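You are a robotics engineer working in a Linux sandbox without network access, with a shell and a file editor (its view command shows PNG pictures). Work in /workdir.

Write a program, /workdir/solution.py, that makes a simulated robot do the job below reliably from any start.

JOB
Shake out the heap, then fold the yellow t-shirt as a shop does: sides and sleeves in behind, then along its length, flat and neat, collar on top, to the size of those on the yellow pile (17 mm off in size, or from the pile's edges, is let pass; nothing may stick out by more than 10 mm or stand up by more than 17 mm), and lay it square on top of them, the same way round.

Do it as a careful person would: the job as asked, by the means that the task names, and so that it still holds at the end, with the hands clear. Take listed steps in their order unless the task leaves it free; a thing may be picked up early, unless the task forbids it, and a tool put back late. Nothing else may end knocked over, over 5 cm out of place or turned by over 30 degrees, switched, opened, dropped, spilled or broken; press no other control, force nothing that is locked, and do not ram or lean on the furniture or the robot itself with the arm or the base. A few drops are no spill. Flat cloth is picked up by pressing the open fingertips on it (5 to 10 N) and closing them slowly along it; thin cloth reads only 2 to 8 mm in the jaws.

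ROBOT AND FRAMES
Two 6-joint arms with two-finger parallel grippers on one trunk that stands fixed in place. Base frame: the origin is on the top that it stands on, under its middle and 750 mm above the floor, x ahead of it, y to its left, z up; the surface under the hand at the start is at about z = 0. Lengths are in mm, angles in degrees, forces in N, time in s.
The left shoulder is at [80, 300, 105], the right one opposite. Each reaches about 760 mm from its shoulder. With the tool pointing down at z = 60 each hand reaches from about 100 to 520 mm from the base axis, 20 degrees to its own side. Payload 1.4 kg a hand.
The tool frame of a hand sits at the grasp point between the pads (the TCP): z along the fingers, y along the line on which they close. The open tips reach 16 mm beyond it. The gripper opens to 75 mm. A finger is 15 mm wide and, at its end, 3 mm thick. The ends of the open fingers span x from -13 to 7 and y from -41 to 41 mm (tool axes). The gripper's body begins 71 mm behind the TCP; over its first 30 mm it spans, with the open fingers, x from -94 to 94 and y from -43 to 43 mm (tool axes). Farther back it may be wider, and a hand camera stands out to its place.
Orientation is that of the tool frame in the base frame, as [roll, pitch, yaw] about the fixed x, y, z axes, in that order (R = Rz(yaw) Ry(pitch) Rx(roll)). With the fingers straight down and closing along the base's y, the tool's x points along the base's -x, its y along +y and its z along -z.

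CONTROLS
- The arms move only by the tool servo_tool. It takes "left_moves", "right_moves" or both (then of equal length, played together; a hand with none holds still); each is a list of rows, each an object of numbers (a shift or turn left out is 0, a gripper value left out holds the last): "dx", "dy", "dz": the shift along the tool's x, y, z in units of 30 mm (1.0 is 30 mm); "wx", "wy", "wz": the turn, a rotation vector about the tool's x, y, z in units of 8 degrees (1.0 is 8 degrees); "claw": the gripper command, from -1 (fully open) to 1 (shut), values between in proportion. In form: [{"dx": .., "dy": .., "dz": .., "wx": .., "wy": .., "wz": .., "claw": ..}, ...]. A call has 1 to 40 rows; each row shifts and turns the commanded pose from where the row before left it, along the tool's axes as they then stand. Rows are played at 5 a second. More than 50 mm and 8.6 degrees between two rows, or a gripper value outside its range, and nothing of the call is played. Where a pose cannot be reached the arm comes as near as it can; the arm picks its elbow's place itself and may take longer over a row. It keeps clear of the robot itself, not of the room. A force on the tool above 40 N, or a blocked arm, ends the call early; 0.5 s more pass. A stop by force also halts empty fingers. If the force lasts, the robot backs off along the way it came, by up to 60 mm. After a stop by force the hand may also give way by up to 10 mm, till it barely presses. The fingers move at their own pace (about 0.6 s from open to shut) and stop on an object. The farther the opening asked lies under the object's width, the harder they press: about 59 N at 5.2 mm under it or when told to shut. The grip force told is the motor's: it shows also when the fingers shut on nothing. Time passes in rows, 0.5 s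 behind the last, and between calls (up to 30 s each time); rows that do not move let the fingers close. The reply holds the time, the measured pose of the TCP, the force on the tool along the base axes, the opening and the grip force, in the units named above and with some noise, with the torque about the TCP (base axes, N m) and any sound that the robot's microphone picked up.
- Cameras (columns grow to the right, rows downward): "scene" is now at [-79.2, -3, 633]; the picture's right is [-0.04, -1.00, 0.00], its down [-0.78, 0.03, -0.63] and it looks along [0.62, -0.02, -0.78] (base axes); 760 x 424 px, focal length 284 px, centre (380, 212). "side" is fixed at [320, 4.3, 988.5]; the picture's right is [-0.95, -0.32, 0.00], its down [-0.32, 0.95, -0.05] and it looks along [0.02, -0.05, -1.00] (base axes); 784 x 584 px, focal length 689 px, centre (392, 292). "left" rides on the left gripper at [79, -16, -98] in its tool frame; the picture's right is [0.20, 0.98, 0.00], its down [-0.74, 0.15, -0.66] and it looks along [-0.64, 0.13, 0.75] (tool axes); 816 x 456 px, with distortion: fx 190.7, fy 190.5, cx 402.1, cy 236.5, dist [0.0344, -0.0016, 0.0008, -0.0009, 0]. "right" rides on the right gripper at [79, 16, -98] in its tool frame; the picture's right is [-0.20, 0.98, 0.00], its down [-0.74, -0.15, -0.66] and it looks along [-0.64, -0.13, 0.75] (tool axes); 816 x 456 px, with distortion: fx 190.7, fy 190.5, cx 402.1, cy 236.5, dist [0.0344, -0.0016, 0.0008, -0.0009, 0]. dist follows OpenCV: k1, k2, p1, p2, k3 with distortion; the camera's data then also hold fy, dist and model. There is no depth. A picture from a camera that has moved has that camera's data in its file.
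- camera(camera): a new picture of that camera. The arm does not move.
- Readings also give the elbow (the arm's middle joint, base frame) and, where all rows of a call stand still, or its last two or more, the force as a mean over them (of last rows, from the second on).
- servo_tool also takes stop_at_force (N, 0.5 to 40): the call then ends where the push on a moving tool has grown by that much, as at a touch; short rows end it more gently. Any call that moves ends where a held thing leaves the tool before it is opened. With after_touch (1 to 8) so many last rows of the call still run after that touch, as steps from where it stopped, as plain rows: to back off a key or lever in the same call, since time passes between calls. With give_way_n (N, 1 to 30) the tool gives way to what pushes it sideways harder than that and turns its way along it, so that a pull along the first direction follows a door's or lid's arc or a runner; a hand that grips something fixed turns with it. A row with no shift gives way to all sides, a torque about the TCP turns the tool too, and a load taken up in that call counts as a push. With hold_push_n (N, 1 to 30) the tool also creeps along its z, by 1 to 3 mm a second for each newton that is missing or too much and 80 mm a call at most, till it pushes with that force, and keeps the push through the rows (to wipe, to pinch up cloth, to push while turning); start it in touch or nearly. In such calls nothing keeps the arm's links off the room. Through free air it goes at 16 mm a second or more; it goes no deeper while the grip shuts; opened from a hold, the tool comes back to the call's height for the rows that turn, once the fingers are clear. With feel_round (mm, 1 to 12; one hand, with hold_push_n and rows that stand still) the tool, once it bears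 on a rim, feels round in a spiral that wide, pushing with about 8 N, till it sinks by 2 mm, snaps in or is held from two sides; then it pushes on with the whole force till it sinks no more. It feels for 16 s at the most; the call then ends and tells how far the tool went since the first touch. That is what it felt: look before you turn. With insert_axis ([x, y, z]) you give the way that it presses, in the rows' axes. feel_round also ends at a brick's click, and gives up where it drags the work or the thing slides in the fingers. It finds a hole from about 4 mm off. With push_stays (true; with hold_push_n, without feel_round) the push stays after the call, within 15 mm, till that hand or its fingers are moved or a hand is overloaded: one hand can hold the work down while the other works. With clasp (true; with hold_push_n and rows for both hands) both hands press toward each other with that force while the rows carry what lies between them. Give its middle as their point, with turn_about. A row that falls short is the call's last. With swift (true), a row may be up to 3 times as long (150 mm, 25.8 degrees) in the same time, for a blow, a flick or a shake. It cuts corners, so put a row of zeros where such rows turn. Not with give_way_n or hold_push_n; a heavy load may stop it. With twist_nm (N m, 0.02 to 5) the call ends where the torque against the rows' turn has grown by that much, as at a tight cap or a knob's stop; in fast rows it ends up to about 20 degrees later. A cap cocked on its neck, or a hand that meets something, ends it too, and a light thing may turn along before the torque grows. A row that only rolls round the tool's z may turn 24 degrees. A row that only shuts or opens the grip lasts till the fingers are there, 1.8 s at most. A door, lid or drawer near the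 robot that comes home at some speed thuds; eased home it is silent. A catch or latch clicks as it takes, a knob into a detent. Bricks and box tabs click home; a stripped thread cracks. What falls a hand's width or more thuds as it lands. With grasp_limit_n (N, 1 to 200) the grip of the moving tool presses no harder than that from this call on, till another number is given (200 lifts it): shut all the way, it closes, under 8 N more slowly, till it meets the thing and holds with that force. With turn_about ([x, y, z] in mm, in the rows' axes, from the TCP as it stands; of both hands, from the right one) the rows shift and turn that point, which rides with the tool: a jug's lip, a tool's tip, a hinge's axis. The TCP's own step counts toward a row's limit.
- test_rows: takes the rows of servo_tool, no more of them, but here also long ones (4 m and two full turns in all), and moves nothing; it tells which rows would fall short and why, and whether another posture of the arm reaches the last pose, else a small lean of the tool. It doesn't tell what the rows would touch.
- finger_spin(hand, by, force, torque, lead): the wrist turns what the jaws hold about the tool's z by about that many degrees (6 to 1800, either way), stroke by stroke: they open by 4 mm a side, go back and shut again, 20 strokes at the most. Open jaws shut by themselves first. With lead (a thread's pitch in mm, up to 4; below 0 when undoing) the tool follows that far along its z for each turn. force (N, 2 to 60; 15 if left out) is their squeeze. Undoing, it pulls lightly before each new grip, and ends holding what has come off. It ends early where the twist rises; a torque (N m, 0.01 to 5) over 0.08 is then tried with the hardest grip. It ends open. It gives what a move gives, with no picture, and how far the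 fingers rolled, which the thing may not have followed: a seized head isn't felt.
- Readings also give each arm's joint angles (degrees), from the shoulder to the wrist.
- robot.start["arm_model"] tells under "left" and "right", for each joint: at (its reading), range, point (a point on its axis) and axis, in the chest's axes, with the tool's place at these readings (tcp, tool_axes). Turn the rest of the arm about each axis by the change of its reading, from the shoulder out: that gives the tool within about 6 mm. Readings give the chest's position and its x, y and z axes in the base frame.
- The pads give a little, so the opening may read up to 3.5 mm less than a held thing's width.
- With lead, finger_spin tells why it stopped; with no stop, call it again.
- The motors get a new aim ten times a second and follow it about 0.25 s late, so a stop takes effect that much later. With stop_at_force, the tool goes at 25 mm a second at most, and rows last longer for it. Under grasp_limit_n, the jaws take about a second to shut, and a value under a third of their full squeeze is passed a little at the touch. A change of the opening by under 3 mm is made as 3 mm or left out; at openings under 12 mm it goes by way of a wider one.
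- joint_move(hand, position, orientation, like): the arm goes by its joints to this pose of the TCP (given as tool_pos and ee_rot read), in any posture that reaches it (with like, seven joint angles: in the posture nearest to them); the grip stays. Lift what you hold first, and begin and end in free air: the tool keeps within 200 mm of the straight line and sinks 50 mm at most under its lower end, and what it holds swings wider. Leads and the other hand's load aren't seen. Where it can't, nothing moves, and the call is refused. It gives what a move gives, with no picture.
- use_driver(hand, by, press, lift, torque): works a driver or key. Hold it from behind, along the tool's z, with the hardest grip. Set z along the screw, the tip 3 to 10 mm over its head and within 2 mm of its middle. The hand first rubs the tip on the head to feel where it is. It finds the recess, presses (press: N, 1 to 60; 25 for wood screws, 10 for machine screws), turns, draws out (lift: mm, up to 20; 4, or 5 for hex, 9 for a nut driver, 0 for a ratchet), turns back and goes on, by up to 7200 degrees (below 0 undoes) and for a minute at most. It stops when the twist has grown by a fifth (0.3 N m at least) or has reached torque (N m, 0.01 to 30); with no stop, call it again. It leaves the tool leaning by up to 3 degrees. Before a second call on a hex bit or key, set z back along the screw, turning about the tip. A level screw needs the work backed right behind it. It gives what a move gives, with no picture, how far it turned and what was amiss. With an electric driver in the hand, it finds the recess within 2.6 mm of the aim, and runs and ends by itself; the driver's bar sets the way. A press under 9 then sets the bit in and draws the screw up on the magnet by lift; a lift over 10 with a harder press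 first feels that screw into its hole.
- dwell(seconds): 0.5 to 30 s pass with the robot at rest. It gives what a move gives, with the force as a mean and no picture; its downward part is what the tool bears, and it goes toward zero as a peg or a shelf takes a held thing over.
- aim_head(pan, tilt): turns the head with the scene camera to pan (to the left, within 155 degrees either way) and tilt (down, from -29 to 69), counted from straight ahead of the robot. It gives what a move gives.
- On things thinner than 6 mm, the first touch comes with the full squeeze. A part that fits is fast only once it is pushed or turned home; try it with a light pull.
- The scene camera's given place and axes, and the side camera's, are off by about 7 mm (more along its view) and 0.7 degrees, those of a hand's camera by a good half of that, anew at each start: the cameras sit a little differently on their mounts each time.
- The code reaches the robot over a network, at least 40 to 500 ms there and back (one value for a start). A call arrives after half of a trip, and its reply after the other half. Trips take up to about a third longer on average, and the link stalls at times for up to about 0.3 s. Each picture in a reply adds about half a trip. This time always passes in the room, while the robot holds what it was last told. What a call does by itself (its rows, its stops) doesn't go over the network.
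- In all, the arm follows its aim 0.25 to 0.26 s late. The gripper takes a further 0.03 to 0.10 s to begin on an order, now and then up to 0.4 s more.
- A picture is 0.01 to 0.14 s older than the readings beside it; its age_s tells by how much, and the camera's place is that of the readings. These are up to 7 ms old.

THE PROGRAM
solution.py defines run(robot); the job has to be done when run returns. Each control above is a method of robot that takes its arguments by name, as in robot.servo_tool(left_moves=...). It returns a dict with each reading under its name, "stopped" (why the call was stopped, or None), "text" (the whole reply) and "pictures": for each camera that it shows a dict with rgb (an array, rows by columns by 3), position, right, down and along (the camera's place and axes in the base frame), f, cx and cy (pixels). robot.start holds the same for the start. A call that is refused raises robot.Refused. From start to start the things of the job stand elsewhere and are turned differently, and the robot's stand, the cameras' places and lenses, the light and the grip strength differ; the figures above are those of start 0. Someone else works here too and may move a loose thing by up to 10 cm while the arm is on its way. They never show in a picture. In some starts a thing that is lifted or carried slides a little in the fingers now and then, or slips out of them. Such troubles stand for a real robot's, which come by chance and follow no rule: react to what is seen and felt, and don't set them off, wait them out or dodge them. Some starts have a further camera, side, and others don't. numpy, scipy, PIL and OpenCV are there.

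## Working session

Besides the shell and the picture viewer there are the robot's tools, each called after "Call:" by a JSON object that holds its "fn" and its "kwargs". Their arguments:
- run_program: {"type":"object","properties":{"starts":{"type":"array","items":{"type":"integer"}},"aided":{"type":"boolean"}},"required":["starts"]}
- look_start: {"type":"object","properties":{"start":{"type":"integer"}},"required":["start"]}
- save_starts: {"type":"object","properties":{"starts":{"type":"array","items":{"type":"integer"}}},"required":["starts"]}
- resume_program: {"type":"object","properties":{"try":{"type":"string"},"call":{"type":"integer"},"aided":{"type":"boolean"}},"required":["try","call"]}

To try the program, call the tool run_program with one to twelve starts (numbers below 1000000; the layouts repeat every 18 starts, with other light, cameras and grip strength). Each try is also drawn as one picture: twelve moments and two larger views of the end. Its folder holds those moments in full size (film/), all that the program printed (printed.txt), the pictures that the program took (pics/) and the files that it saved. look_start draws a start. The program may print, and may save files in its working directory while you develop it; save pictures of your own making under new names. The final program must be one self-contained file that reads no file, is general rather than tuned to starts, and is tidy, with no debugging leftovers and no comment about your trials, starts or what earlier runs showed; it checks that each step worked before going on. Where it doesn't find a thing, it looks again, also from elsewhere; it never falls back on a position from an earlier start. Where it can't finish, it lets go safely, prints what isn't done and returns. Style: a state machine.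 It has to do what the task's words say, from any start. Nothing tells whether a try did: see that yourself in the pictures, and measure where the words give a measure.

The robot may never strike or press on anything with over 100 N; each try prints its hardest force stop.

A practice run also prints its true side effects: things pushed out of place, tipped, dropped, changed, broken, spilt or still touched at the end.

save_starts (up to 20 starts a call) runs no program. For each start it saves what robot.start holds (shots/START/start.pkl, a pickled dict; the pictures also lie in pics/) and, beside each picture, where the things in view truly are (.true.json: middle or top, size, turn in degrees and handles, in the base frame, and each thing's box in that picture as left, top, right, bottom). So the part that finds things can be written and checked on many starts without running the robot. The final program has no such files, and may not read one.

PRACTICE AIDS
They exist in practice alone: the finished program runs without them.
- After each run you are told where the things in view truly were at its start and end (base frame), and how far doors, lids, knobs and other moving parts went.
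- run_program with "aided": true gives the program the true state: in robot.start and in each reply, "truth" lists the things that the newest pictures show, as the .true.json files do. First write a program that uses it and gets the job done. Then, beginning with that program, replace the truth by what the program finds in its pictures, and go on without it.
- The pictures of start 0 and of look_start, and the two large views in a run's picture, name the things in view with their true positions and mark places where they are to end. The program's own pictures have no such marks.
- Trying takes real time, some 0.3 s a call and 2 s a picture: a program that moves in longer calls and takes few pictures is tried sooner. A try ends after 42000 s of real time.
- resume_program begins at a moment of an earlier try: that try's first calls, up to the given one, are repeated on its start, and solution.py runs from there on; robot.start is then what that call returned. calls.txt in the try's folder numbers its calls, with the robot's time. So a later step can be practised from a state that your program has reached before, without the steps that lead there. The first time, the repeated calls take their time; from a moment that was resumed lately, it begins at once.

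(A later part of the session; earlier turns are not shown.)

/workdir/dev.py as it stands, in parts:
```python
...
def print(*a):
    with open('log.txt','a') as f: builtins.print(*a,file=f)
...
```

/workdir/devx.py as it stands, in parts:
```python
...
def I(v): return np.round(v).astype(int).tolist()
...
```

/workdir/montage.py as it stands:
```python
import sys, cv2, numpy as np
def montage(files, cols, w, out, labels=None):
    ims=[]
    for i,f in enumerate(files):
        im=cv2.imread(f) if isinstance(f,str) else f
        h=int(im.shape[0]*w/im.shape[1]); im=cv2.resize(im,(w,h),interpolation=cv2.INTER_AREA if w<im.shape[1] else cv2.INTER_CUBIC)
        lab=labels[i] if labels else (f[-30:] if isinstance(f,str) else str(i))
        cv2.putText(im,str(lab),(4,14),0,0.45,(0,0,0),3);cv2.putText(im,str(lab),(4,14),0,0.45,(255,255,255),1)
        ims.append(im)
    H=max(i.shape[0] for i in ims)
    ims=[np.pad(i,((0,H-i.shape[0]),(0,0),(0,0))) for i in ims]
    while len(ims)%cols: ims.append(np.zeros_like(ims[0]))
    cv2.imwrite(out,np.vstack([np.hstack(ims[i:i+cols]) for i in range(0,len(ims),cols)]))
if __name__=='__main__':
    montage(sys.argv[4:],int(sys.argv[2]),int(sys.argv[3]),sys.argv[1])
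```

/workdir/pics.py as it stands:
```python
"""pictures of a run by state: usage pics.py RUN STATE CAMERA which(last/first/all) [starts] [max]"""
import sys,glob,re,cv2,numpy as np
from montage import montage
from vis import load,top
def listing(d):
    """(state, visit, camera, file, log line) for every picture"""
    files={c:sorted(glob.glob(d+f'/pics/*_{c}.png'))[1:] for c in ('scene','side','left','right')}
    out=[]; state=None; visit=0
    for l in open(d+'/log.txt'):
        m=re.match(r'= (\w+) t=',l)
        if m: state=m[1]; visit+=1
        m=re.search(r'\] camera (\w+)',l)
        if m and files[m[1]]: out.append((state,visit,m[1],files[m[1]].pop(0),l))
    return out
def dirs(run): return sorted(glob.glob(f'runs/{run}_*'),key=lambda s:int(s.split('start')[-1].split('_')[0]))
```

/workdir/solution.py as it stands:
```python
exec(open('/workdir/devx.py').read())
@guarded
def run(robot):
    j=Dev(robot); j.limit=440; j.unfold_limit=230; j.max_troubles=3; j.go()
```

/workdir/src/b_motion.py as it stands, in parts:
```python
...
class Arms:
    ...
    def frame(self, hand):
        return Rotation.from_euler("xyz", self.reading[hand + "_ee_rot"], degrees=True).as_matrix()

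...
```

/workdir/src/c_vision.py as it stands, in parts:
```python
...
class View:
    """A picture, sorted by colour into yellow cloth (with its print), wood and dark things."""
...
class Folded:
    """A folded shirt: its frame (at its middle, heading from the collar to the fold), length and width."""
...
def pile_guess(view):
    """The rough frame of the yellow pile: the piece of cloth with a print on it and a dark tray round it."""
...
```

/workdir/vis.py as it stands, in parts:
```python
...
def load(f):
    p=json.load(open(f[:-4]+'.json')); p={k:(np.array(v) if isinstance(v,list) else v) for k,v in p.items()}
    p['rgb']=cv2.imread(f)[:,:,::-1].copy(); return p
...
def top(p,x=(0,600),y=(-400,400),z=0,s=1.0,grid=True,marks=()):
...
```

View /workdir/v/a.png

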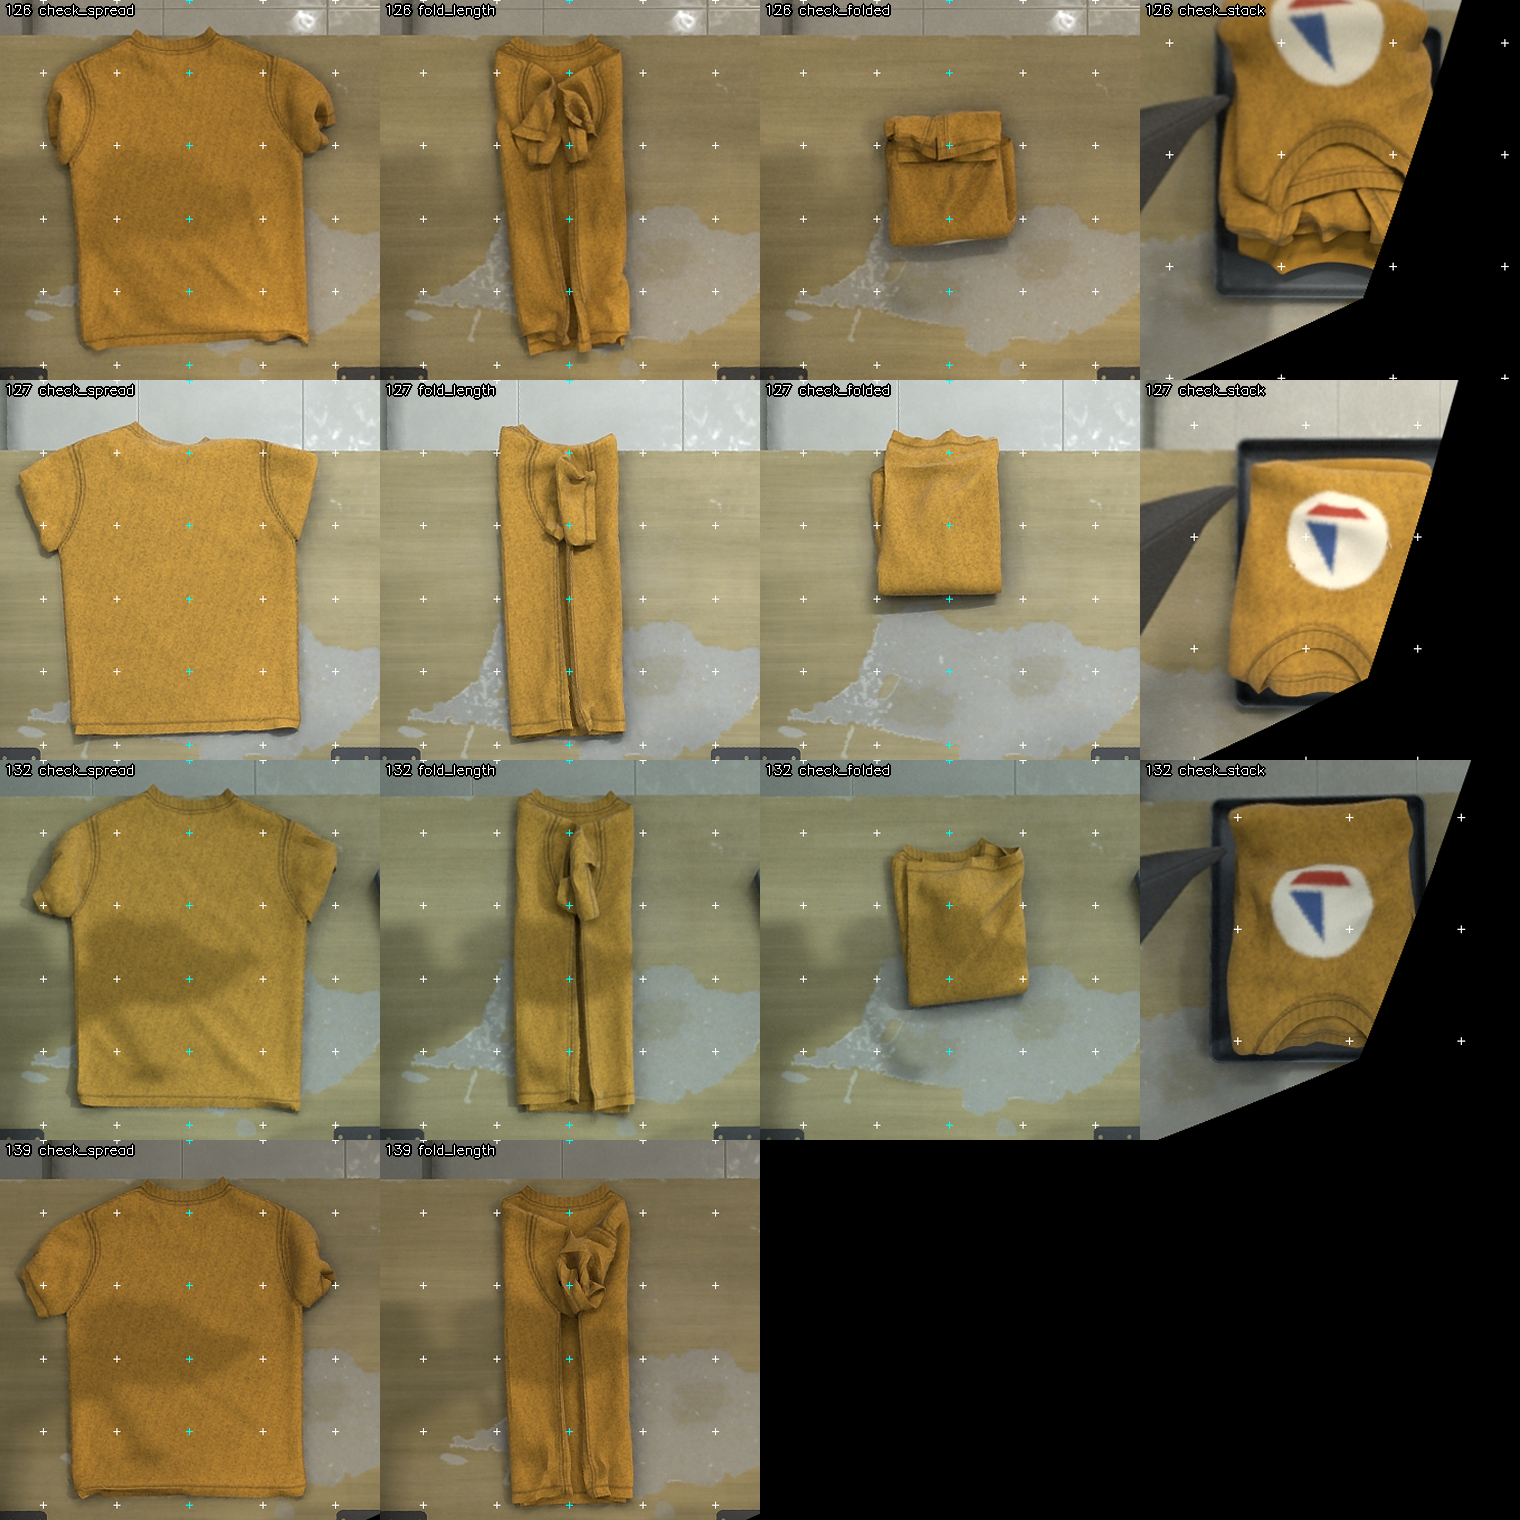

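```bash
cd /workdir; ls runs/046_start132/pics | tail -8; cat runs/046_start132/printed.txt | tail -5; cat shots/0/pics/000_scene.true.json 2>/dev/null | head -c 2500; echo; grep -l "check_stack\|bundle" runs/*/log.txt | tr '\n' ' '; grep -h "strip \[" runs/0[34]*/log.txt
```

```text
245_side.json
245_side.png
247_scene.json
247_scene.png
249_right.json
249_right.png
251_left.json
251_left.png
{"time_s": 0.0, "things": [{"name": "yellow t-shirt", "centre": [381.0, 74.0, 33.0], "corners": [[281.0, 60.0, 38.0], [436.0, -22.0, 3.0], [488.0, 85.0, 2.0], [403.0, 170.0, 3.0]], "top_z": 106.0, "own_corners": [[393.0, 96.0, 1.0], [394.0, 44.0, 2.0], [430.0, -3.0, 1.0], [323.0, 112.0, 1.0]], "lies_open": 0.18, "neck": [388.0, 49.0, 69.0], "box": [310, 192, 379, 251]}, {"name": "folded yellow t-shirt", "centre": [365.0, -352.0, 35.0], "size": [189.0, 229.0, 21.0], "yaw": 111.0, "tilt": 0, "foot_top_z": [25.0, 46.0], "box": [457, 182, 540, 258]}, {"name": "folded yellow t-shirt", "centre": [362.0, -348.0, 14.0], "size": [189.0, 229.0, 21.0], "yaw": 109.0, "tilt": 0, "foot_top_z": [2.0, 26.0], "box": [454, 201, 535, 262]}, {"name": "stock tray", "centre": [364.0, -349.0, 11.0], "size": [230.0, 280.0, 22.0], "yaw": 110.0, "tilt": 0, "foot_top_z": [0.0, 22.0], "box": [439, 177, 540, 283]}]}
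runs/033_start26/log.txt runs/034_start26/log.txt runs/036_start26/log.txt runs/037_start26/log.txt runs/038_start26/log.txt runs/039_start26/log.txt runs/040_start26/log.txt runs/041_start26/log.txt runs/042_start26/log.txt runs/046_start126/log.txt runs/046_start127/log.txt runs/046_start132/log.txt     fold neck end [137, 322, 300] strip [422, 78]
    fold neck end [125, 416, 385] strip [417, 77]
    fold neck end [126, 337, 317] strip [423, 78]
```

```bash
cd /workdir; cat > t1.py <<'E'
exec(open('/workdir/devx.py').read())
from pics import *
for d in dirs('046'):
    L=listing(d); es=[e for e in L if e[0]=='park_tray' and e[2]=='scene']
    o=[]
    for e in es:
        v=View(load(e[3])); g=pile_guess(v)
        if g is None: continue
        try: f=Folded(v,g,(PILE_TOP-6,RIM_TOP)); o.append((I(f.frame.origin),round(f.frame.heading),I([f.length,f.width])))
        except Trouble: pass
    print(d[-3:],o)
E
python t1.py; diff <(sed -n '/def fold_side/,/def check_folded/p' /tmp/src_bak_043/e_job.py) <(sed -n '/def fold_side/,/def check_folded/p' src/e_job.py)
```

```text
126 [([346, -338], 20, [217, 182]), ([321, -407], 0, [217, 182])]
127 [([329, -415], -7, [221, 182])]
129 [([314, 7], -3, [223, 173]), ([318, -384], 2, [223, 183]), ([319, -384], 2, [220, 184]), ([319, -385], 2, [220, 183])]
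130 [([353, -282], 27, [222, 189]), ([321, -398], -1, [224, 186])]
131 [([295, -217], 10, [220, 182]), ([303, -390], 2, [218, 184])]
132 [([328, -405], 18, [211, 180])]
134 [([351, -447], 5, [223, 187])]
136 [([350, -22], -18, [223, 175]), ([315, -371], 3, [221, 185])]
137 [([302, -202], -23, [218, 170]), ([315, -375], 0, [217, 183])]
138 [([362, -207], -3, [224, 178]), ([311, -396], 0, [223, 186]), ([311, -396], 1, [223, 185]), ([311, -396], 0, [223, 185])]
139 [([303, -421], 10, [213, 182])]
142 [([343, -470], 22, [224, 195]), ([343, -471], 23, [227, 196])]
56a57,59
>         if self.room_on_table(frame.place([2 * self.pile_size[0] - 25, 0])) < 0:
>             log('    overhang, seen neck', neck)
>             neck = max(neck, 2 * self.pile_size[0] - 35)
```

```bash
cd /workdir; ls runs | sed -n '1,400p' | tr '\n' ' ' | cut -c1-3000; echo; for r in 031 032 033 034 035 036 037 038 039 040 041 042; do for d in runs/${r}_*; do echo "$d: $(grep '^= ' $d/log.txt | cut -d' ' -f2 | tr '\n' ' ' | cut -c1-200)"; done; done; cat runs/042_start26/solution.py
```

```text
003_start0 004_start0 004_start18 004_start36 005_start1 005_start13 005_start16 005_start2 005_start20 005_start24 005_start25 005_start26 005_start6 005_start7 005_start8 005_start9 006_start10 006_start14 006_start3 007_start0 007_start18 007_start36 007_start54 008_start26 009_start26 010_start26 011_start26 012_start26 013_start26 014_start26 015_start26 016_start26 017_start26 018_start26 019_start26 020_start26 021_start26 023_start0 023_start10 023_start11 023_start12 023_start14 023_start15 023_start16 023_start17 023_start2 023_start3 023_start5 023_start7 024_start0 024_start10 024_start11 024_start14 024_start15 024_start17 024_start3 024_start5 024_start7 025_start72 025_start74 025_start75 025_start76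 025_start77 025_start78 025_start80 025_start82 025_start84 025_start85 025_start87 025_start88 026_start26 027_start26 028_start26 029_start26 030_start26 031_start26 032_start26 033_start26 034_start26 035_start26 036_start26 037_start26 038_start26 039_start26 040_start26 041_start26 042_start26 043_start100 043_start101 043_start90 043_start91 043_start92 043_start93 043_start94 043_start95 043_start96 043_start97 043_start98 043_start99 044_start108 044_start109 044_start110 044_start111 044_start112 044_start113 044_start115 044_start117 044_start120 044_start122 044_start123 044_start125 045_start110 046_start126 046_start127 046_start129 046_start130 046_start131 046_start132 046_start134 046_start136 046_start137 046_start138 046_start139 046_start142 

runs/031_start26: check_spread fold_side fold_side fold_length check_folded fetch_tray STOP END 
runs/032_start26: fold_length check_folded fetch_tray fetch_tray stack TROUBLE STOP END 
runs/033_start26: check_spread fold_side fold_side fold_length check_folded fetch_tray fetch_tray stack check_stack return_tray STOP END 
runs/034_start26: fold_length check_folded fetch_tray fetch_tray stack check_stack return_tray STOP END 
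runs/035_start26: 
runs/036_start26: fold_length check_folded fetch_tray fetch_tray stack check_stack return_tray STOP END 
runs/037_start26: fold_length check_folded fetch_tray fetch_tray stack check_stack return_tray STOP END 
runs/038_start26: check_spread fold_side fold_side fold_length check_folded fetch_tray fetch_tray stack check_stack return_tray STOP END 
runs/039_start26: fold_length check_folded fetch_tray fetch_tray stack TROUBLE STOP END 
runs/040_start26: fold_length check_folded fetch_tray fetch_tray stack check_stack return_tray STOP END 
runs/041_start26: fold_length check_folded fetch_tray fetch_tray stack check_stack return_tray STOP END 
runs/042_start26: check_folded fetch_tray fetch_tray stack check_stack return_tray STOP END 
exec(open('/workdir/devx.py').read())
@guarded
def run(robot):
    j=resumed(robot); j.max_troubles=1; j.stop_at='return_tray'
    j.offset={'left':np.array([-9.,8]),'right':np.array([-6.,5])}; j.far_offset={'left':np.array([-6.,6]),'right':np.array([-12.,2])}
    j.shirt=Frame((370,15),182); j.go('check_folded')
```

```bash
cd /workdir; cat > t2.py <<'E'
from pics import *
ims=[];lab=[]
for r in ('031','033','038','040','041','042'):
    d=dirs(r)[0]; L=listing(d)
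    for st in ('fold_length','check_folded','check_stack'):
        es=[e for e in L if e[0]==st and e[2]=='side']
        if not es or (st=='fold_length' and r in('040','041')): continue
        p=load(es[0][3])
        if st=='check_stack': ims.append(top(p,(130,650),(-480,40),65,1.4))
        else: ims.append(top(p,(80,600),(-260,260),8,1.4))
        lab.append(r+st)
montage(ims,5,300,'v/a.png',lab)
E
python t2.py; for r in 033 038; do sed -n '/= check_spread/,/= fold_length/p' runs/${r}_start26/log.txt | cut -c1-200| grep -v "aim_head\|camera left\|camera right"; done
```

```text
= check_spread t=0 #0
 #1 [1s t=] camera side  [[142,-149,9],[130,159,2],[451,239,8],[475,-221,10]] n[565,25,1] open 0.98 top 24.0
 #3 [2s t=] camera scene  [[142,-149,9],[130,159,2],[451,239,8],[475,-221,10]] n[565,25,1] open 0.98 top 24.0
= fold_side t=95.0 #3
 #4 [2s t=] camera scene  [[142,-149,9],[130,159,2],[451,239,8],[475,-221,10]] n[565,25,1] open 0.98 top 24.0
 #5 [5s t=99.0]    | l14 [429,232,51] e[0,0,3] a[5,0,2] F[1,0,1] g29.4/0 | r14 [160,148,49] e[0,-2,1] a[0,0,0] F[1,4,1] g30.4/0
    match left [440, 226] offset [-4, 8]
    match right [169, 146] offset [-10, 6]
 #8 [62s t=106.6]    | l5 [436,228,18] e[1,-5,17] a[5,0,2] F[-1,0,7] g2.2/56 | r5 [158,148,25] e[-1,-4,24] a[0,0,0] F[0,-1,9] g3.2/7
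 #9 [91s t=109.9]    | l13 [442,5,32] e[-1,-2,4] a[16,9,2] F[-4,4,-2] g2.2/56 | r13 [163,49,28] e[0,-1,0] a[1,23,0] F[0,-1,3] g2.2/56
 #10 [136s t=118.1]    | l13 [330,319,232] e[0,-1,2] a[30,2,4] F[2,-1,0] g22.1/0 | r13 [331,-321,229] e[1,-1,-1] a[30,-2,-4] F[-2,1,-4] g22.4/0
= fold_side t=118.1 #10
 #11 [137s t=] camera scene  [[132,-139,9],[145,59,26],[453,-6,17],[467,-218,10]] n[560,28,2] open 0.74 top 29.0
 #12 [139s t=121.7]    | l13 [174,-132,53] e[1,0,5] a[0,0,4] F[2,-3,1] g28.2/0 | r13 [448,-212,49] e[-1,0,1] a[0,0,2] F[-6,-1,-1] g28.2/0
    match right [459, -218] offset [-11, 1]
    match left [178, -139] offset [-18, -4]
 #15 [166s t=125.3]    | l6 [160,-143,24] e[0,1,23] a[0,0,4] F[0,3,7] g2.2/56 | r6 [450,-212,17] e[2,5,16] a[0,0,2] F[2,1,8] g2.2/56
 #16 [201s t=128.8]    | l14 [156,-49,30] e[-1,-1,2] a[1,-18,4] F[0,-1,2] g2.2/56 | r14 [439,37,27] e[0,-1,-1] a[27,5,2] F[1,0,2] g2.2/56
 #17 [276s t=137.0]    | l13 [327,320,230] e[-3,0,0] a[30,2,4] F[-2,-1,-4] g22.1/0 | r13 [334,-321,227] e[4,-1,-3] a[30,-2,-4] F[0,1,0] g22.4/0
= fold_length t=137.0 #17
= check_spread t=0 #0
 #1 [1s t=] camera side  [[142,-149,9],[130,159,2],[451,239,8],[475,-221,10]] n[565,25,1] open 0.98 top 24.0
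 #3 [2s t=] camera scene  [[142,-149,9],[130,159,2],[451,239,8],[475,-221,10]] n[565,25,1] open 0.98 top 24.0
= fold_side t=95.0 #3
 #4 [2s t=] camera scene  [[142,-149,9],[130,159,2],[451,239,8],[475,-221,10]] n[565,25,1] open 0.98 top 24.0
 #5 [5s t=99.0]    | l14 [443,227,51] e[1,0,3] a[5,0,2] F[1,0,1] g30.4/0 | r14 [168,144,48] e[-1,-3,0] a[0,0,-3] F[-2,-6,-1] g30.1/0
    match left [442, 228] offset [-6, 6]
    match right [169, 147] offset [-8, 4]
 #8 [55s t=106.3]    | l5 [437,228,18] e[1,-5,17] a[5,0,2] F[-1,0,8] g2.2/56 | r5 [159,148,25] e[-2,-3,24] a[0,0,-3] F[0,-1,9] g2.2/56
 #9 [83s t=109.8]    | l14 [443,2,30] e[-1,-1,2] a[16,9,2] F[-1,2,0] g2.2/56 | r14 [166,40,31] e[2,2,3] a[1,23,-3] F[0,-1,2] g2.2/56
 #10 [97s t=113.2]    | l12 [331,319,230] e[1,-1,0] a[30,2,4] F[-1,-2,-3] g22.1/0 | r12 [329,-318,231] e[-1,2,1] a[30,-2,-4] F[2,0,2] g22.4/0
= fold_side t=113.2 #10
 #11 [97s t=] camera scene  [[130,-137,9],[143,43,27],[464,5,19],[466,-217,10]] n[559,28,2] open 0.74 top 27.0
 #12 [100s t=116.7]    | l13 [174,-134,52] e[1,-1,4] a[0,0,4] F[1,-1,1] g28.2/0 | r13 [448,-213,49] e[-1,-1,1] a[0,0,0] F[-8,-1,-1] g28.2/0
    match right [457, -216] offset [-12, 2]
    match left [178, -139] offset [-18, -3]
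 #15 [122s t=120.1]    | l6 [161,-142,24] e[1,1,23] a[0,0,4] F[1,1,9] g1.9/56 | r6 [447,-210,17] e[2,5,16] a[0,0,0] F[-1,0,7] g2.6/56
 #16 [150s t=123.6]    | l14 [157,-39,30] e[1,-2,1] a[1,-18,4] F[1,-2,1] g1.9/56 | r14 [435,35,31] e[-2,-1,3] a[21,0,0] F[-6,-8,-1] g2.6/56
 #17 [164s t=127.0]    | l13 [327,320,230] e[-3,0,0] a[30,2,4] F[-2,0,-2] g21.8/0 | r13 [333,-320,226] e[3,0,-4] a[30,-2,-4] F[0,1,-1] g22.4/0
= fold_length t=127.0 #17
```

View /workdir/v/a.png

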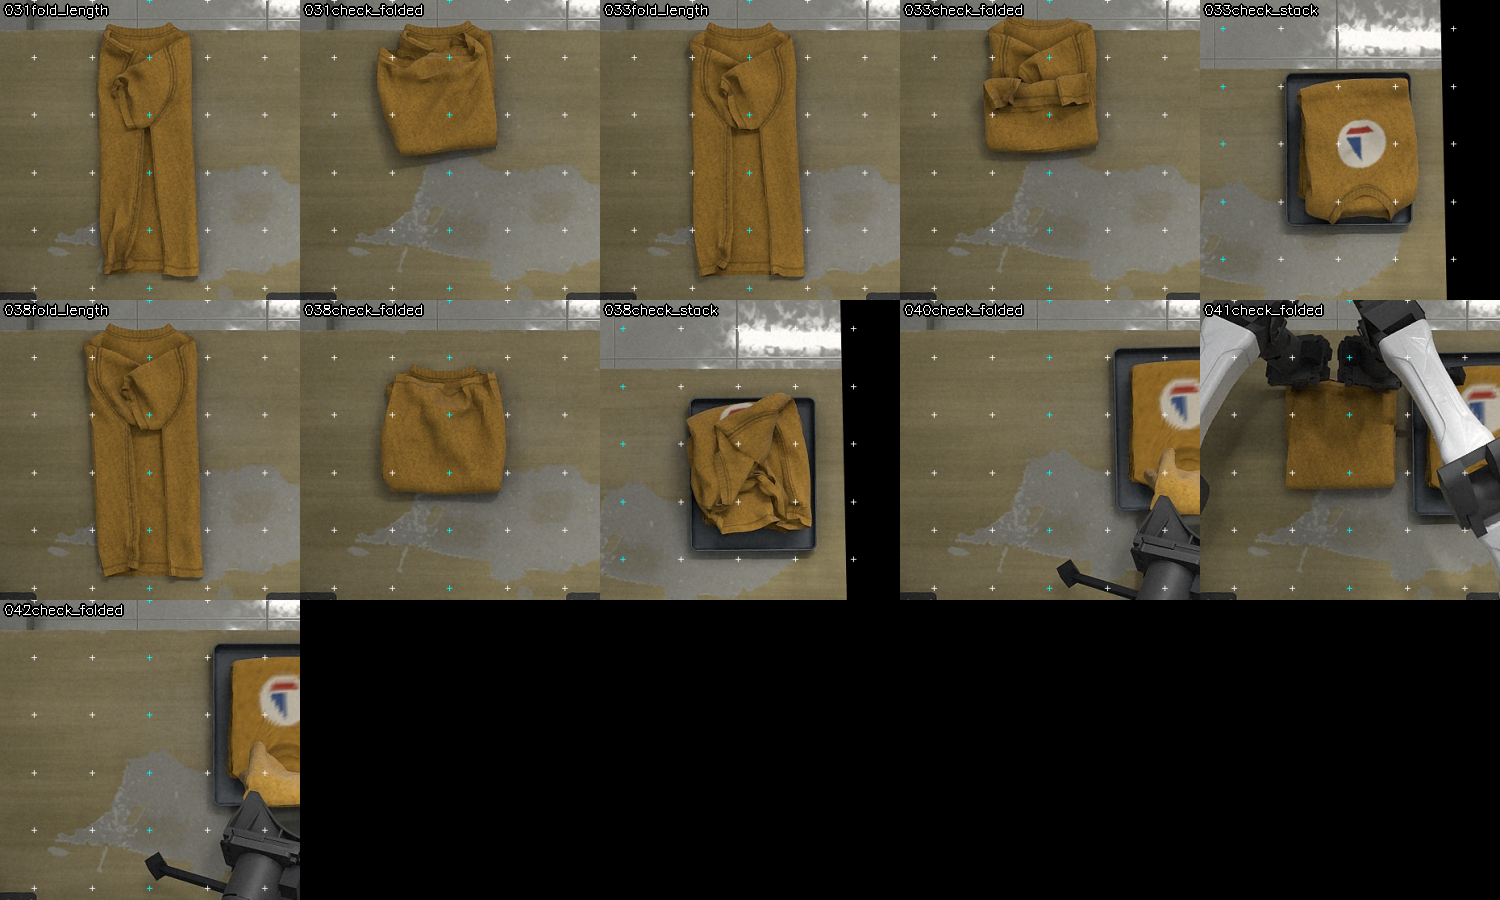

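```bash
cd /workdir; for r in 033 034 036 037 040 041 042; do echo $r $(sed -n '/= check_stack/,$p' runs/${r}_start26/log.txt | grep "open" | tail -1 | cut -c1-150); done; sed -n '/= check_stack/,$p' runs/046_start132/log.txt | grep open | cut -c1-150; cat > t2.py <<'E'
from pics import *
ims=[];lab=[]
for d in dirs('046'):
    L=listing(d); es=[e for e in L if e[0]=='check_stack']
    if not es or '126' in d: continue
    g={e[2]:load(e[3]) for e in es}; c=g['right']['position']; x,y=int(c[0]),int(c[1])
    ims.append(top(g['side'],(x-170,x+170),(y-170,y+170),60,0.85)); ims.append(top(g['scene'],(x-170,x+170),(y-170,y+170),60,0.85))
    ims.append(np.ascontiguousarray(g['right']['rgb'][:,150:650,::-1])); ims.append(np.ascontiguousarray(g['left']['rgb'][100:330,280:530,::-1])); lab+=[d[-3:]+k for k in ('side','scene','right','left')]
montage([np.clip(i*1.25,0,255).astype(np.uint8) for i in ims],4,400,'v/a.png',lab)
E
python t2.py
```

```text
033 #62 [669s t=] camera scene [[371,-296,47],[368,-160,49],[363,-260,57],[361,-213,47]] n[280,-242,22] open 0.31 top 85.0
034 #46 [332s t=] camera scene [[340,-294,48],[351,-139,49],[367,-255,67],[360,-202,50]] n[276,-228,34] open 0.31 top 87.0
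036 #42 [453s t=] camera scene [[365,-339,39],[382,-137,52],[355,-261,59],[368,-202,49]] n[285,-228,45] open 0.32 top 88.0
037 #60 [343s t=] camera scene [[358,-101,41],[479,-38,21],[397,-212,56],[389,-256,47]] n[306,-219,47] open 0.36 top 92.0
040 #52 [370s t=] camera scene [[325,-335,41],[333,-209,61],[351,-259,61],[352,-213,67]] n[290,-245,47] open 0.28 top 90.0
041 #59 [340s t=] camera scene [[278,-252,60],[301,-220,61],[379,-235,63],[375,-185,55]] n[277,-213,69] open 0.26 top 90.0
042 #43 [206s t=] camera scene [[324,-285,47],[333,-177,57],[352,-245,63],[350,-201,61]] n[274,-239,47] open 0.3 top 82.0
 #219 [4409s t=] camera side  [[320,-334,52],[330,-241,60],[388,-251,59],[342,-301,55]] n[292,-269,47] open 0.25 top 88.0
 #221 [4411s t=] camera scene  [[320,-334,52],[330,-241,60],[388,-251,59],[342,-301,55]] n[292,-269,47] open 0.25 top 88.0
```

View /workdir/v/a.png

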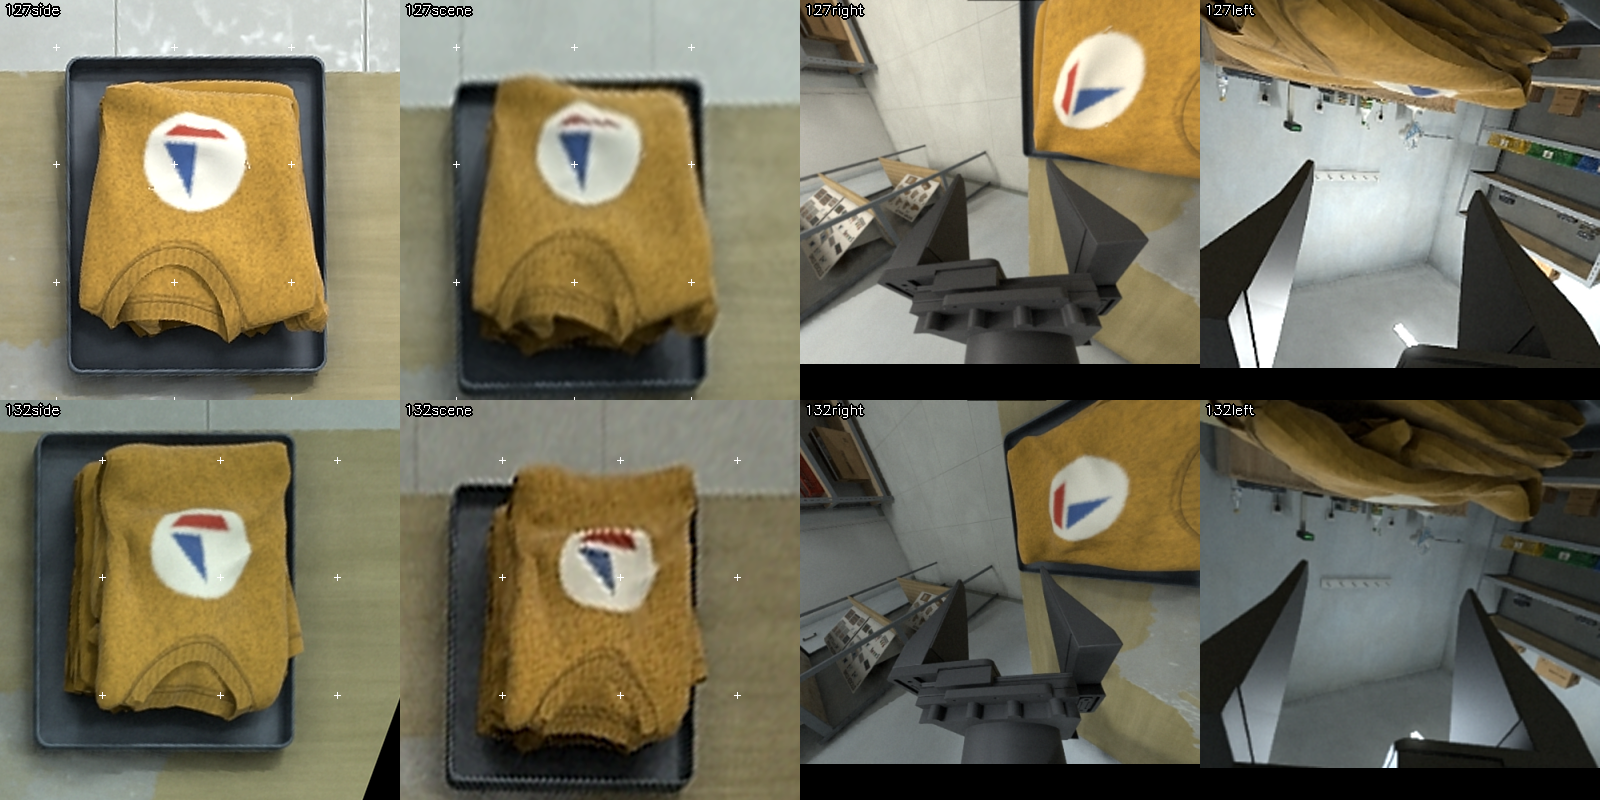

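```bash
cd /workdir; for r in 026 027 028 029 030 034 035 036 037 039 040 041; do echo "--- $r $(wc -l < runs/${r}_start26/solution.py)"; tail -n +4 runs/${r}_start26/solution.py | cut -c1-170 | head -14; done; ls /tmp/*bak* -d
```

```text
--- 026 22
    j=resumed(robot); a=j.arms; r=j.r
    sc=j.look_at_shirt(); S=Spread(sc,Frame((115,0))); F=S.frame; log('shirt',I(F.origin),F.heading,S.half,S.length)
    for u,b in ((90,10),(190,14)):
        sp={h:j.spot(h,F,(u,S.shape.edge(1,SIDE[h],u-15,u+15)[0]-SIDE[h]*(b-g/2)),0,g) for h,g in (('left',30.),('right',20.))}
        try:
            j.pinch(sp,sc)
        except Trouble as e: log('= miss',b,e)
        a.move([Leg({h:Goal(a.pos[h]+[0,-SIDE[h]*35,55]) for h in HANDS},pace=30)]); r.camera(camera='left'); r.camera(camera='right')
        a.move([Leg({h:Goal(a.pos[h]+[0,SIDE[h]*45,-34]) for h in HANDS},pace=30)]+[Leg({h:Goal(gap=20.) for h in HANDS}),Leg({h:Goal(a.pos[h]+[0,SIDE[h]*45,20]) for h in
    a.move([Leg(j.rest())]); sc=j.look_at_shirt(); r.camera(camera='side')
    sh=lying(sc,j.work,(60,580),(-290,290)); sp={}
    for h,b in (('left',16),('right',22)):
        w=unit([-1,SIDE[h]]); sp[h]=j.spot(h,j.work,sh.tip(w)-(b-13)*w,-45*SIDE[h],26.)
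    sp={h:j.spot(h,j.work,sh.tip(unit([-1,SIDE[h]]))+[18,0]-np.array([0,SIDE[h]*(b-13)]),0,26.) for h,b in (('left',12),('right',16))}
--- 027 17
def run(robot):
    j=resumed(robot); a=j.arms; r=j.r
    for cyc,(b,extra,shake) in enumerate(((18,3,True),(16,10,True),(16,3,False))):
        sc=j.look_at_shirt(); sh=lying(sc,j.work,(60,580),(-290,290)); sp={}
        for h in HANDS:
            s=SIDE[h]; hem=sh.edge(0,-1,-55,55)[0]; v=sh.edge(1,s,hem+15,hem+45)[0]; u=sh.edge(0,-1,*sorted([v-35*s,v-8*s]))[0]
            sp[h]=Spot((u+b-15,v-s*8),np.array([0,12*s,-90*s],float),30.)
        j.pinch(sp,sc); half=(a.tcp('left')[1]-a.tcp('right')[1])/2+extra; log('= half',half)
        a.move([both(160,half-6,80,0,10,-85),both(330,half-4,240,40,0,-90),both(420,half,490,82,0,-90)])
        if shake: j.shake(HANDS)
        j.look_at_hanging(HANDS); r.camera(camera='side')
        a.move([both(500,half,460,80,0,-90),both(500,half,410,70,0,-90),both(200,half,70,25,8,-85),both(135,half-2,22,18,14,-72,pace=25)])
        r.camera(camera='scene')
        a.move(j.release(HANDS,24,70)+[Leg(j.rest())]); r.camera(camera='side')
--- 028 18
def run(robot):
    j=resumed(robot); a=j.arms; r=j.r
    b,extra=16,3
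    a.move([j.rest()])
    sc=j.look_at_shirt(); sh=lying(sc,j.work,(60,580),(-290,290)); sp={}
    for h in HANDS:
        s=SIDE[h]; hem=sh.edge(0,1,-55,55)[0]; v=sh.edge(1,s,hem-45,hem-15)[0]; u=sh.edge(0,1,*sorted([v-35*s,v-8*s]))[0]
        sp[h]=Spot((u-b+15,v-s*8),np.array([0,-14*s,-90*s],float),30.)
    j.pinch(sp,sc); half=(a.tcp('left')[1]-a.tcp('right')[1])/2+extra; log('= half',half)
    a.move([Leg(j.shifted(HANDS,[-20,0,60])),both(380,half-4,240,45,0,-90),both(420,half,490,82,0,-90)])
    j.look_at_hanging(HANDS); j.shake(HANDS)
    j.look_at_hanging(HANDS); r.camera(camera='side')
    a.move([both(500,half,460,80,0,-90),both(500,half,410,70,0,-90),both(240,half,110,20,0,-62),both(135,half-2,24,20,0,-50,pace=30)])
    r.camera(camera='scene')
--- 029 18
def run(robot):
    j=resumed(robot); a=j.arms; r=j.r
    b,extra=22,3
    a.move([j.rest()])
    sc=j.look_at_shirt(); sh=lying(sc,j.work,(60,580),(-290,290)); sp={}
    for h in HANDS:
        s=SIDE[h]; hem=sh.edge(0,1,-55,55)[0]; v=sh.edge(1,s,hem-45,hem-15)[0]; u=sh.edge(0,1,*sorted([v-35*s,v-8*s]))[0]
        sp[h]=Spot((u-b+17,v-s*12),np.array([0,-14*s,-90*s],float),34.)
    j.pinch(sp,sc); half=(a.tcp('left')[1]-a.tcp('right')[1])/2+extra; log('= half',half)
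    a.move([Leg(j.shifted(HANDS,[-20,0,60])),both(380,half-4,240,45,0,-90),both(420,half,490,82,0,-90)])
    j.look_at_hanging(HANDS); j.shake(HANDS)
    j.look_at_hanging(HANDS); r.camera(camera='side')
    a.move([both(500,half,460,80,0,-90),both(500,half,410,70,0,-90),both(240,half,110,20,0,-62),both(135,half-2,24,20,0,-50,pace=30)])
    r.camera(camera='scene')
--- 030 5
    j=resumed(robot); j.max_troubles=1; j.stop_at='fetch_tray'
    j.hem=Frame((440,10)); j.go('take_hem')
--- 034 6
    j=resumed(robot); j.max_troubles=1; j.stop_at='return_tray'
    j.offset={'left':np.array([-18.,-3]),'right':np.array([-10.,2])}
    j.shirt=Frame((135,0),2.5); j.go('fold_length')
--- 035 18
    j=resumed(robot,(400,-230,2)); a=j.arms; fr=j.pile
    def low_view():
        for pos,hd in (((400,-20,110),-90),):
            a.move([Leg({'left':a.goal('left',np.array(pos,float),hd,lean=45,gap=75.)},free=True)]); j.picture('left')
    low_view()
    a.move([j.rest()])
    def pat(hand,u,v,z):
        g=a.goal(hand,fr.point(u,v,z),heading=0.,lean=5,gap=24.)
        up=Goal(g.pos+55*UP,g.att,24.)
        a.move([Leg({hand:up},free=True),Leg({hand:g},pace=20),Leg({hand:Goal()}),Leg({hand:up})]); j.side()
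    for v in (-70,-25,25,70): pat('right',88,v,60)
    a.move([j.rest()]); j.side()
    for v in (-70,-25,25,70): pat('right',78,v,54)
    a.move([j.rest()]); j.side()
--- 036 6
    j=resumed(robot); j.max_troubles=1; j.stop_at='return_tray'
    j.offset={'left':np.array([-18.,-3]),'right':np.array([-10.,2])}
    j.shirt=Frame((135,0),2.5); j.go('fold_length')
--- 037 6
    j=resumed(robot); j.max_troubles=1; j.stop_at='return_tray'
    j.offset={'left':np.array([-18.,-3]),'right':np.array([-10.,2])}
    j.shirt=Frame((135,0),2.5); j.go('fold_length')
--- 039 6
    j=resumed(robot); j.max_troubles=1; j.stop_at='return_tray'
    j.offset={'left':np.array([-18.,-3]),'right':np.array([-10.,2])}; j.far_offset={'left':np.array([-6.,6]),'right':np.array([-12.,2])}
    j.shirt=Frame((135,0),2.5); j.go('fold_length')
--- 040 6
    j=resumed(robot); j.max_troubles=1; j.stop_at='return_tray'
    j.offset={'left':np.array([-18.,-3]),'right':np.array([-10.,2])}; j.far_offset={'left':np.array([-6.,6]),'right':np.array([-12.,2])}
    j.shirt=Frame((135,0),2.5); j.go('fold_length')
--- 041 6
    j=resumed(robot); j.max_troubles=1; j.stop_at='return_tray'
    j.offset={'left':np.array([-18.,-3]),'right':np.array([-10.,2])}; j.far_offset={'left':np.array([-6.,6]),'right':np.array([-12.,2])}
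    j.shirt=Frame((135,0),2.5); j.go('fold_length')
/tmp/src_bak_030
/tmp/src_bak_036
/tmp/src_bak_040
/tmp/src_bak_041
/tmp/src_bak_043
```

```bash
cd /workdir; cat > t2.py <<'E'
import glob,cv2
from montage import montage
ims=[];lab=[]
for r in ('017','019','021','028','030','034','036','037','040','041'):
    fs=sorted(glob.glob(f'runs/{r}_start26/film/*.png')); fs=[f for f in fs if 'end' not in f]
    for f in fs[-10:-1:2]+fs[-1:]:
        im=cv2.imread(f); H,W=im.shape[:2]; ims.append(im[H//6:H*4//5,W//4:W*3//4]); lab.append(r+' '+f.split('/')[-1])
montage(ims,6,250,'v/a.png',lab)
E
python t2.py
```

```text
(no output)
```

View /workdir/v/a.png

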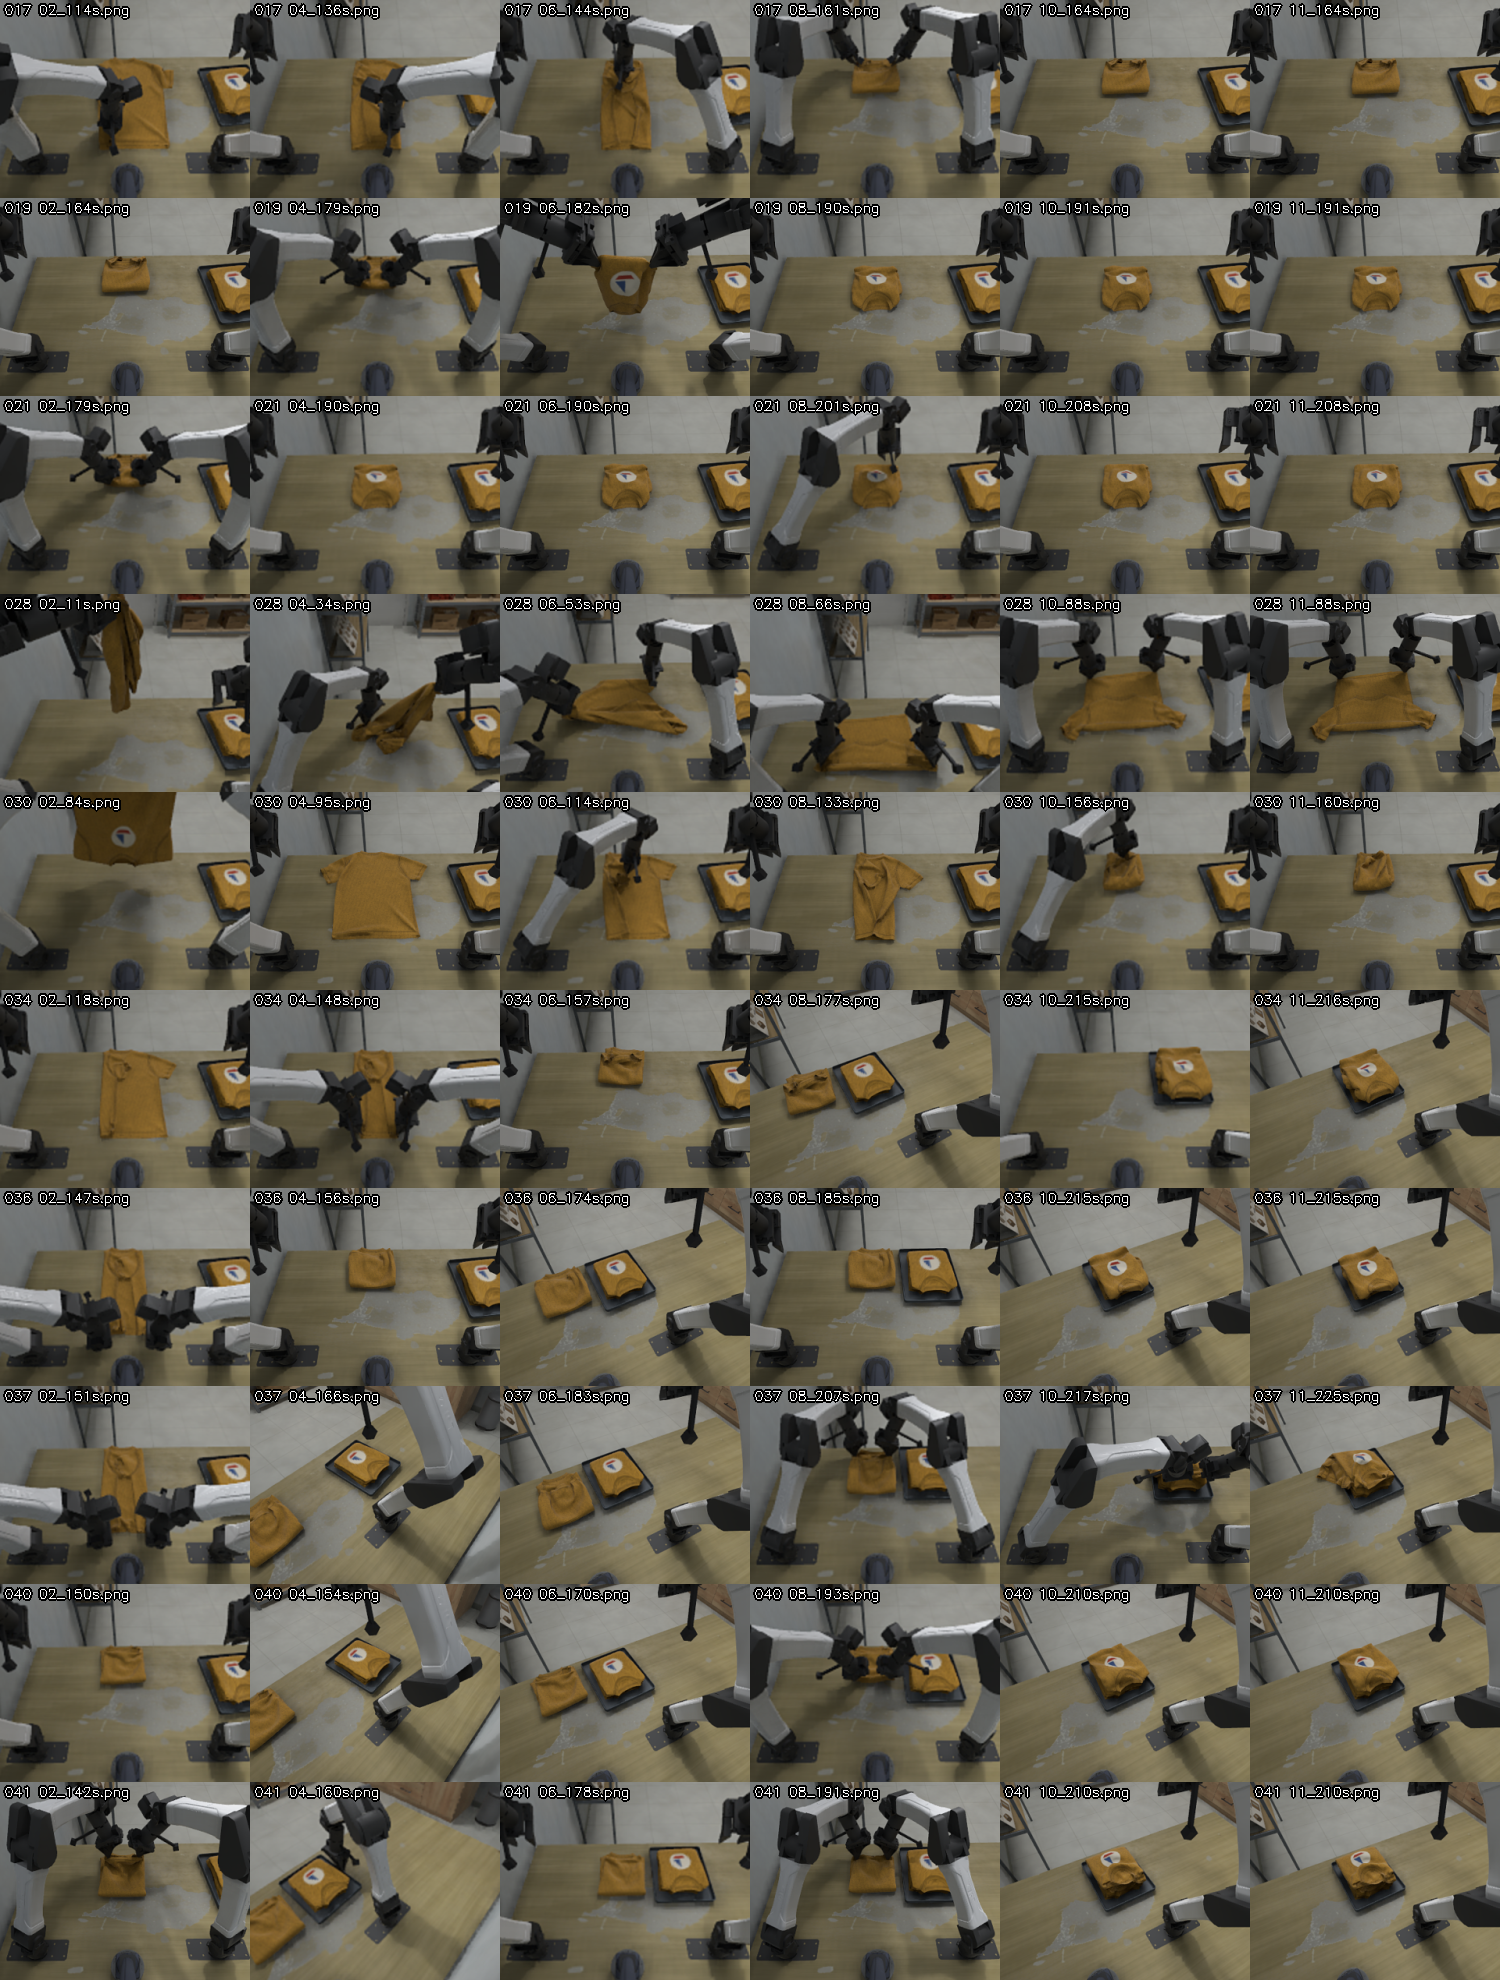

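```bash
cd /workdir; cat > solution.py <<'E'
import time
def run(robot):
    print('begin', time.time())
    robot.dwell(seconds=8)
    print('end', time.time())
E
head -5 runs/046_start126/calls.txt; for s in 126 127 132 136 139; do grep -n "= check_spread" runs/046_start$s/log.txt; done
```

```text
1 1.6 s aim_head
2 1.8 s camera
3 3.6 s aim_head
4 3.8 s camera
5 5.6 s aim_head
116:= check_spread t=151.5 #88
105:= check_spread t=162.6 #78
201:= check_spread t=291.3 #150
115:= check_spread t=187.8 #87
82:= check_spread t=110.8 #61
```

Call:
{"fn": "resume_program", "kwargs": {"try": "046_start126", "call": 2}}

```text
start 126: the program ran to its end; ended at 11 s after 1 calls; force stops 0; side effects: none; picture: runs/047_start126/film.png
truly, at the start (base frame, mm): yellow t-shirt middle [381.0, 74.0, 33.0], its own corners (two of the hem, then the upper outer ends) [[393.0, 96.0, 1.0], [394.0, 44.0, 2.0], [430.0, -3.0, 1.0], [323.0, 112.0, 1.0]], the middle of its top edge [388.0, 49.0, 69.0], 18% lying open; folded yellow t-shirt middle [365.0, -352.0, 35.0], turned 111.0 degrees; folded yellow t-shirt middle [362.0, -348.0, 14.0], turned 109.0 degrees; stock tray middle [364.0, -349.0, 11.0], turned 110.0 degrees
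truly, at the end (base frame, mm): yellow t-shirt middle [381.0, 74.0, 33.0], its own corners (two of the hem, then the upper outer ends) [[393.0, 96.0, 1.0], [394.0, 44.0, 2.0], [430.0, -3.0, 1.0], [323.0, 112.0, 1.0]], the middle of its top edge [388.0, 49.0, 69.0], 18% lying open; folded yellow t-shirt middle [365.0, -352.0, 35.0], turned 111.0 degrees; folded yellow t-shirt middle [362.0, -348.0, 14.0], turned 109.0 degrees; stock tray middle [364.0, -349.0, 11.0], turned 110.0 degrees
begin 1798839401.0959723
end 1798839406.2620785
```

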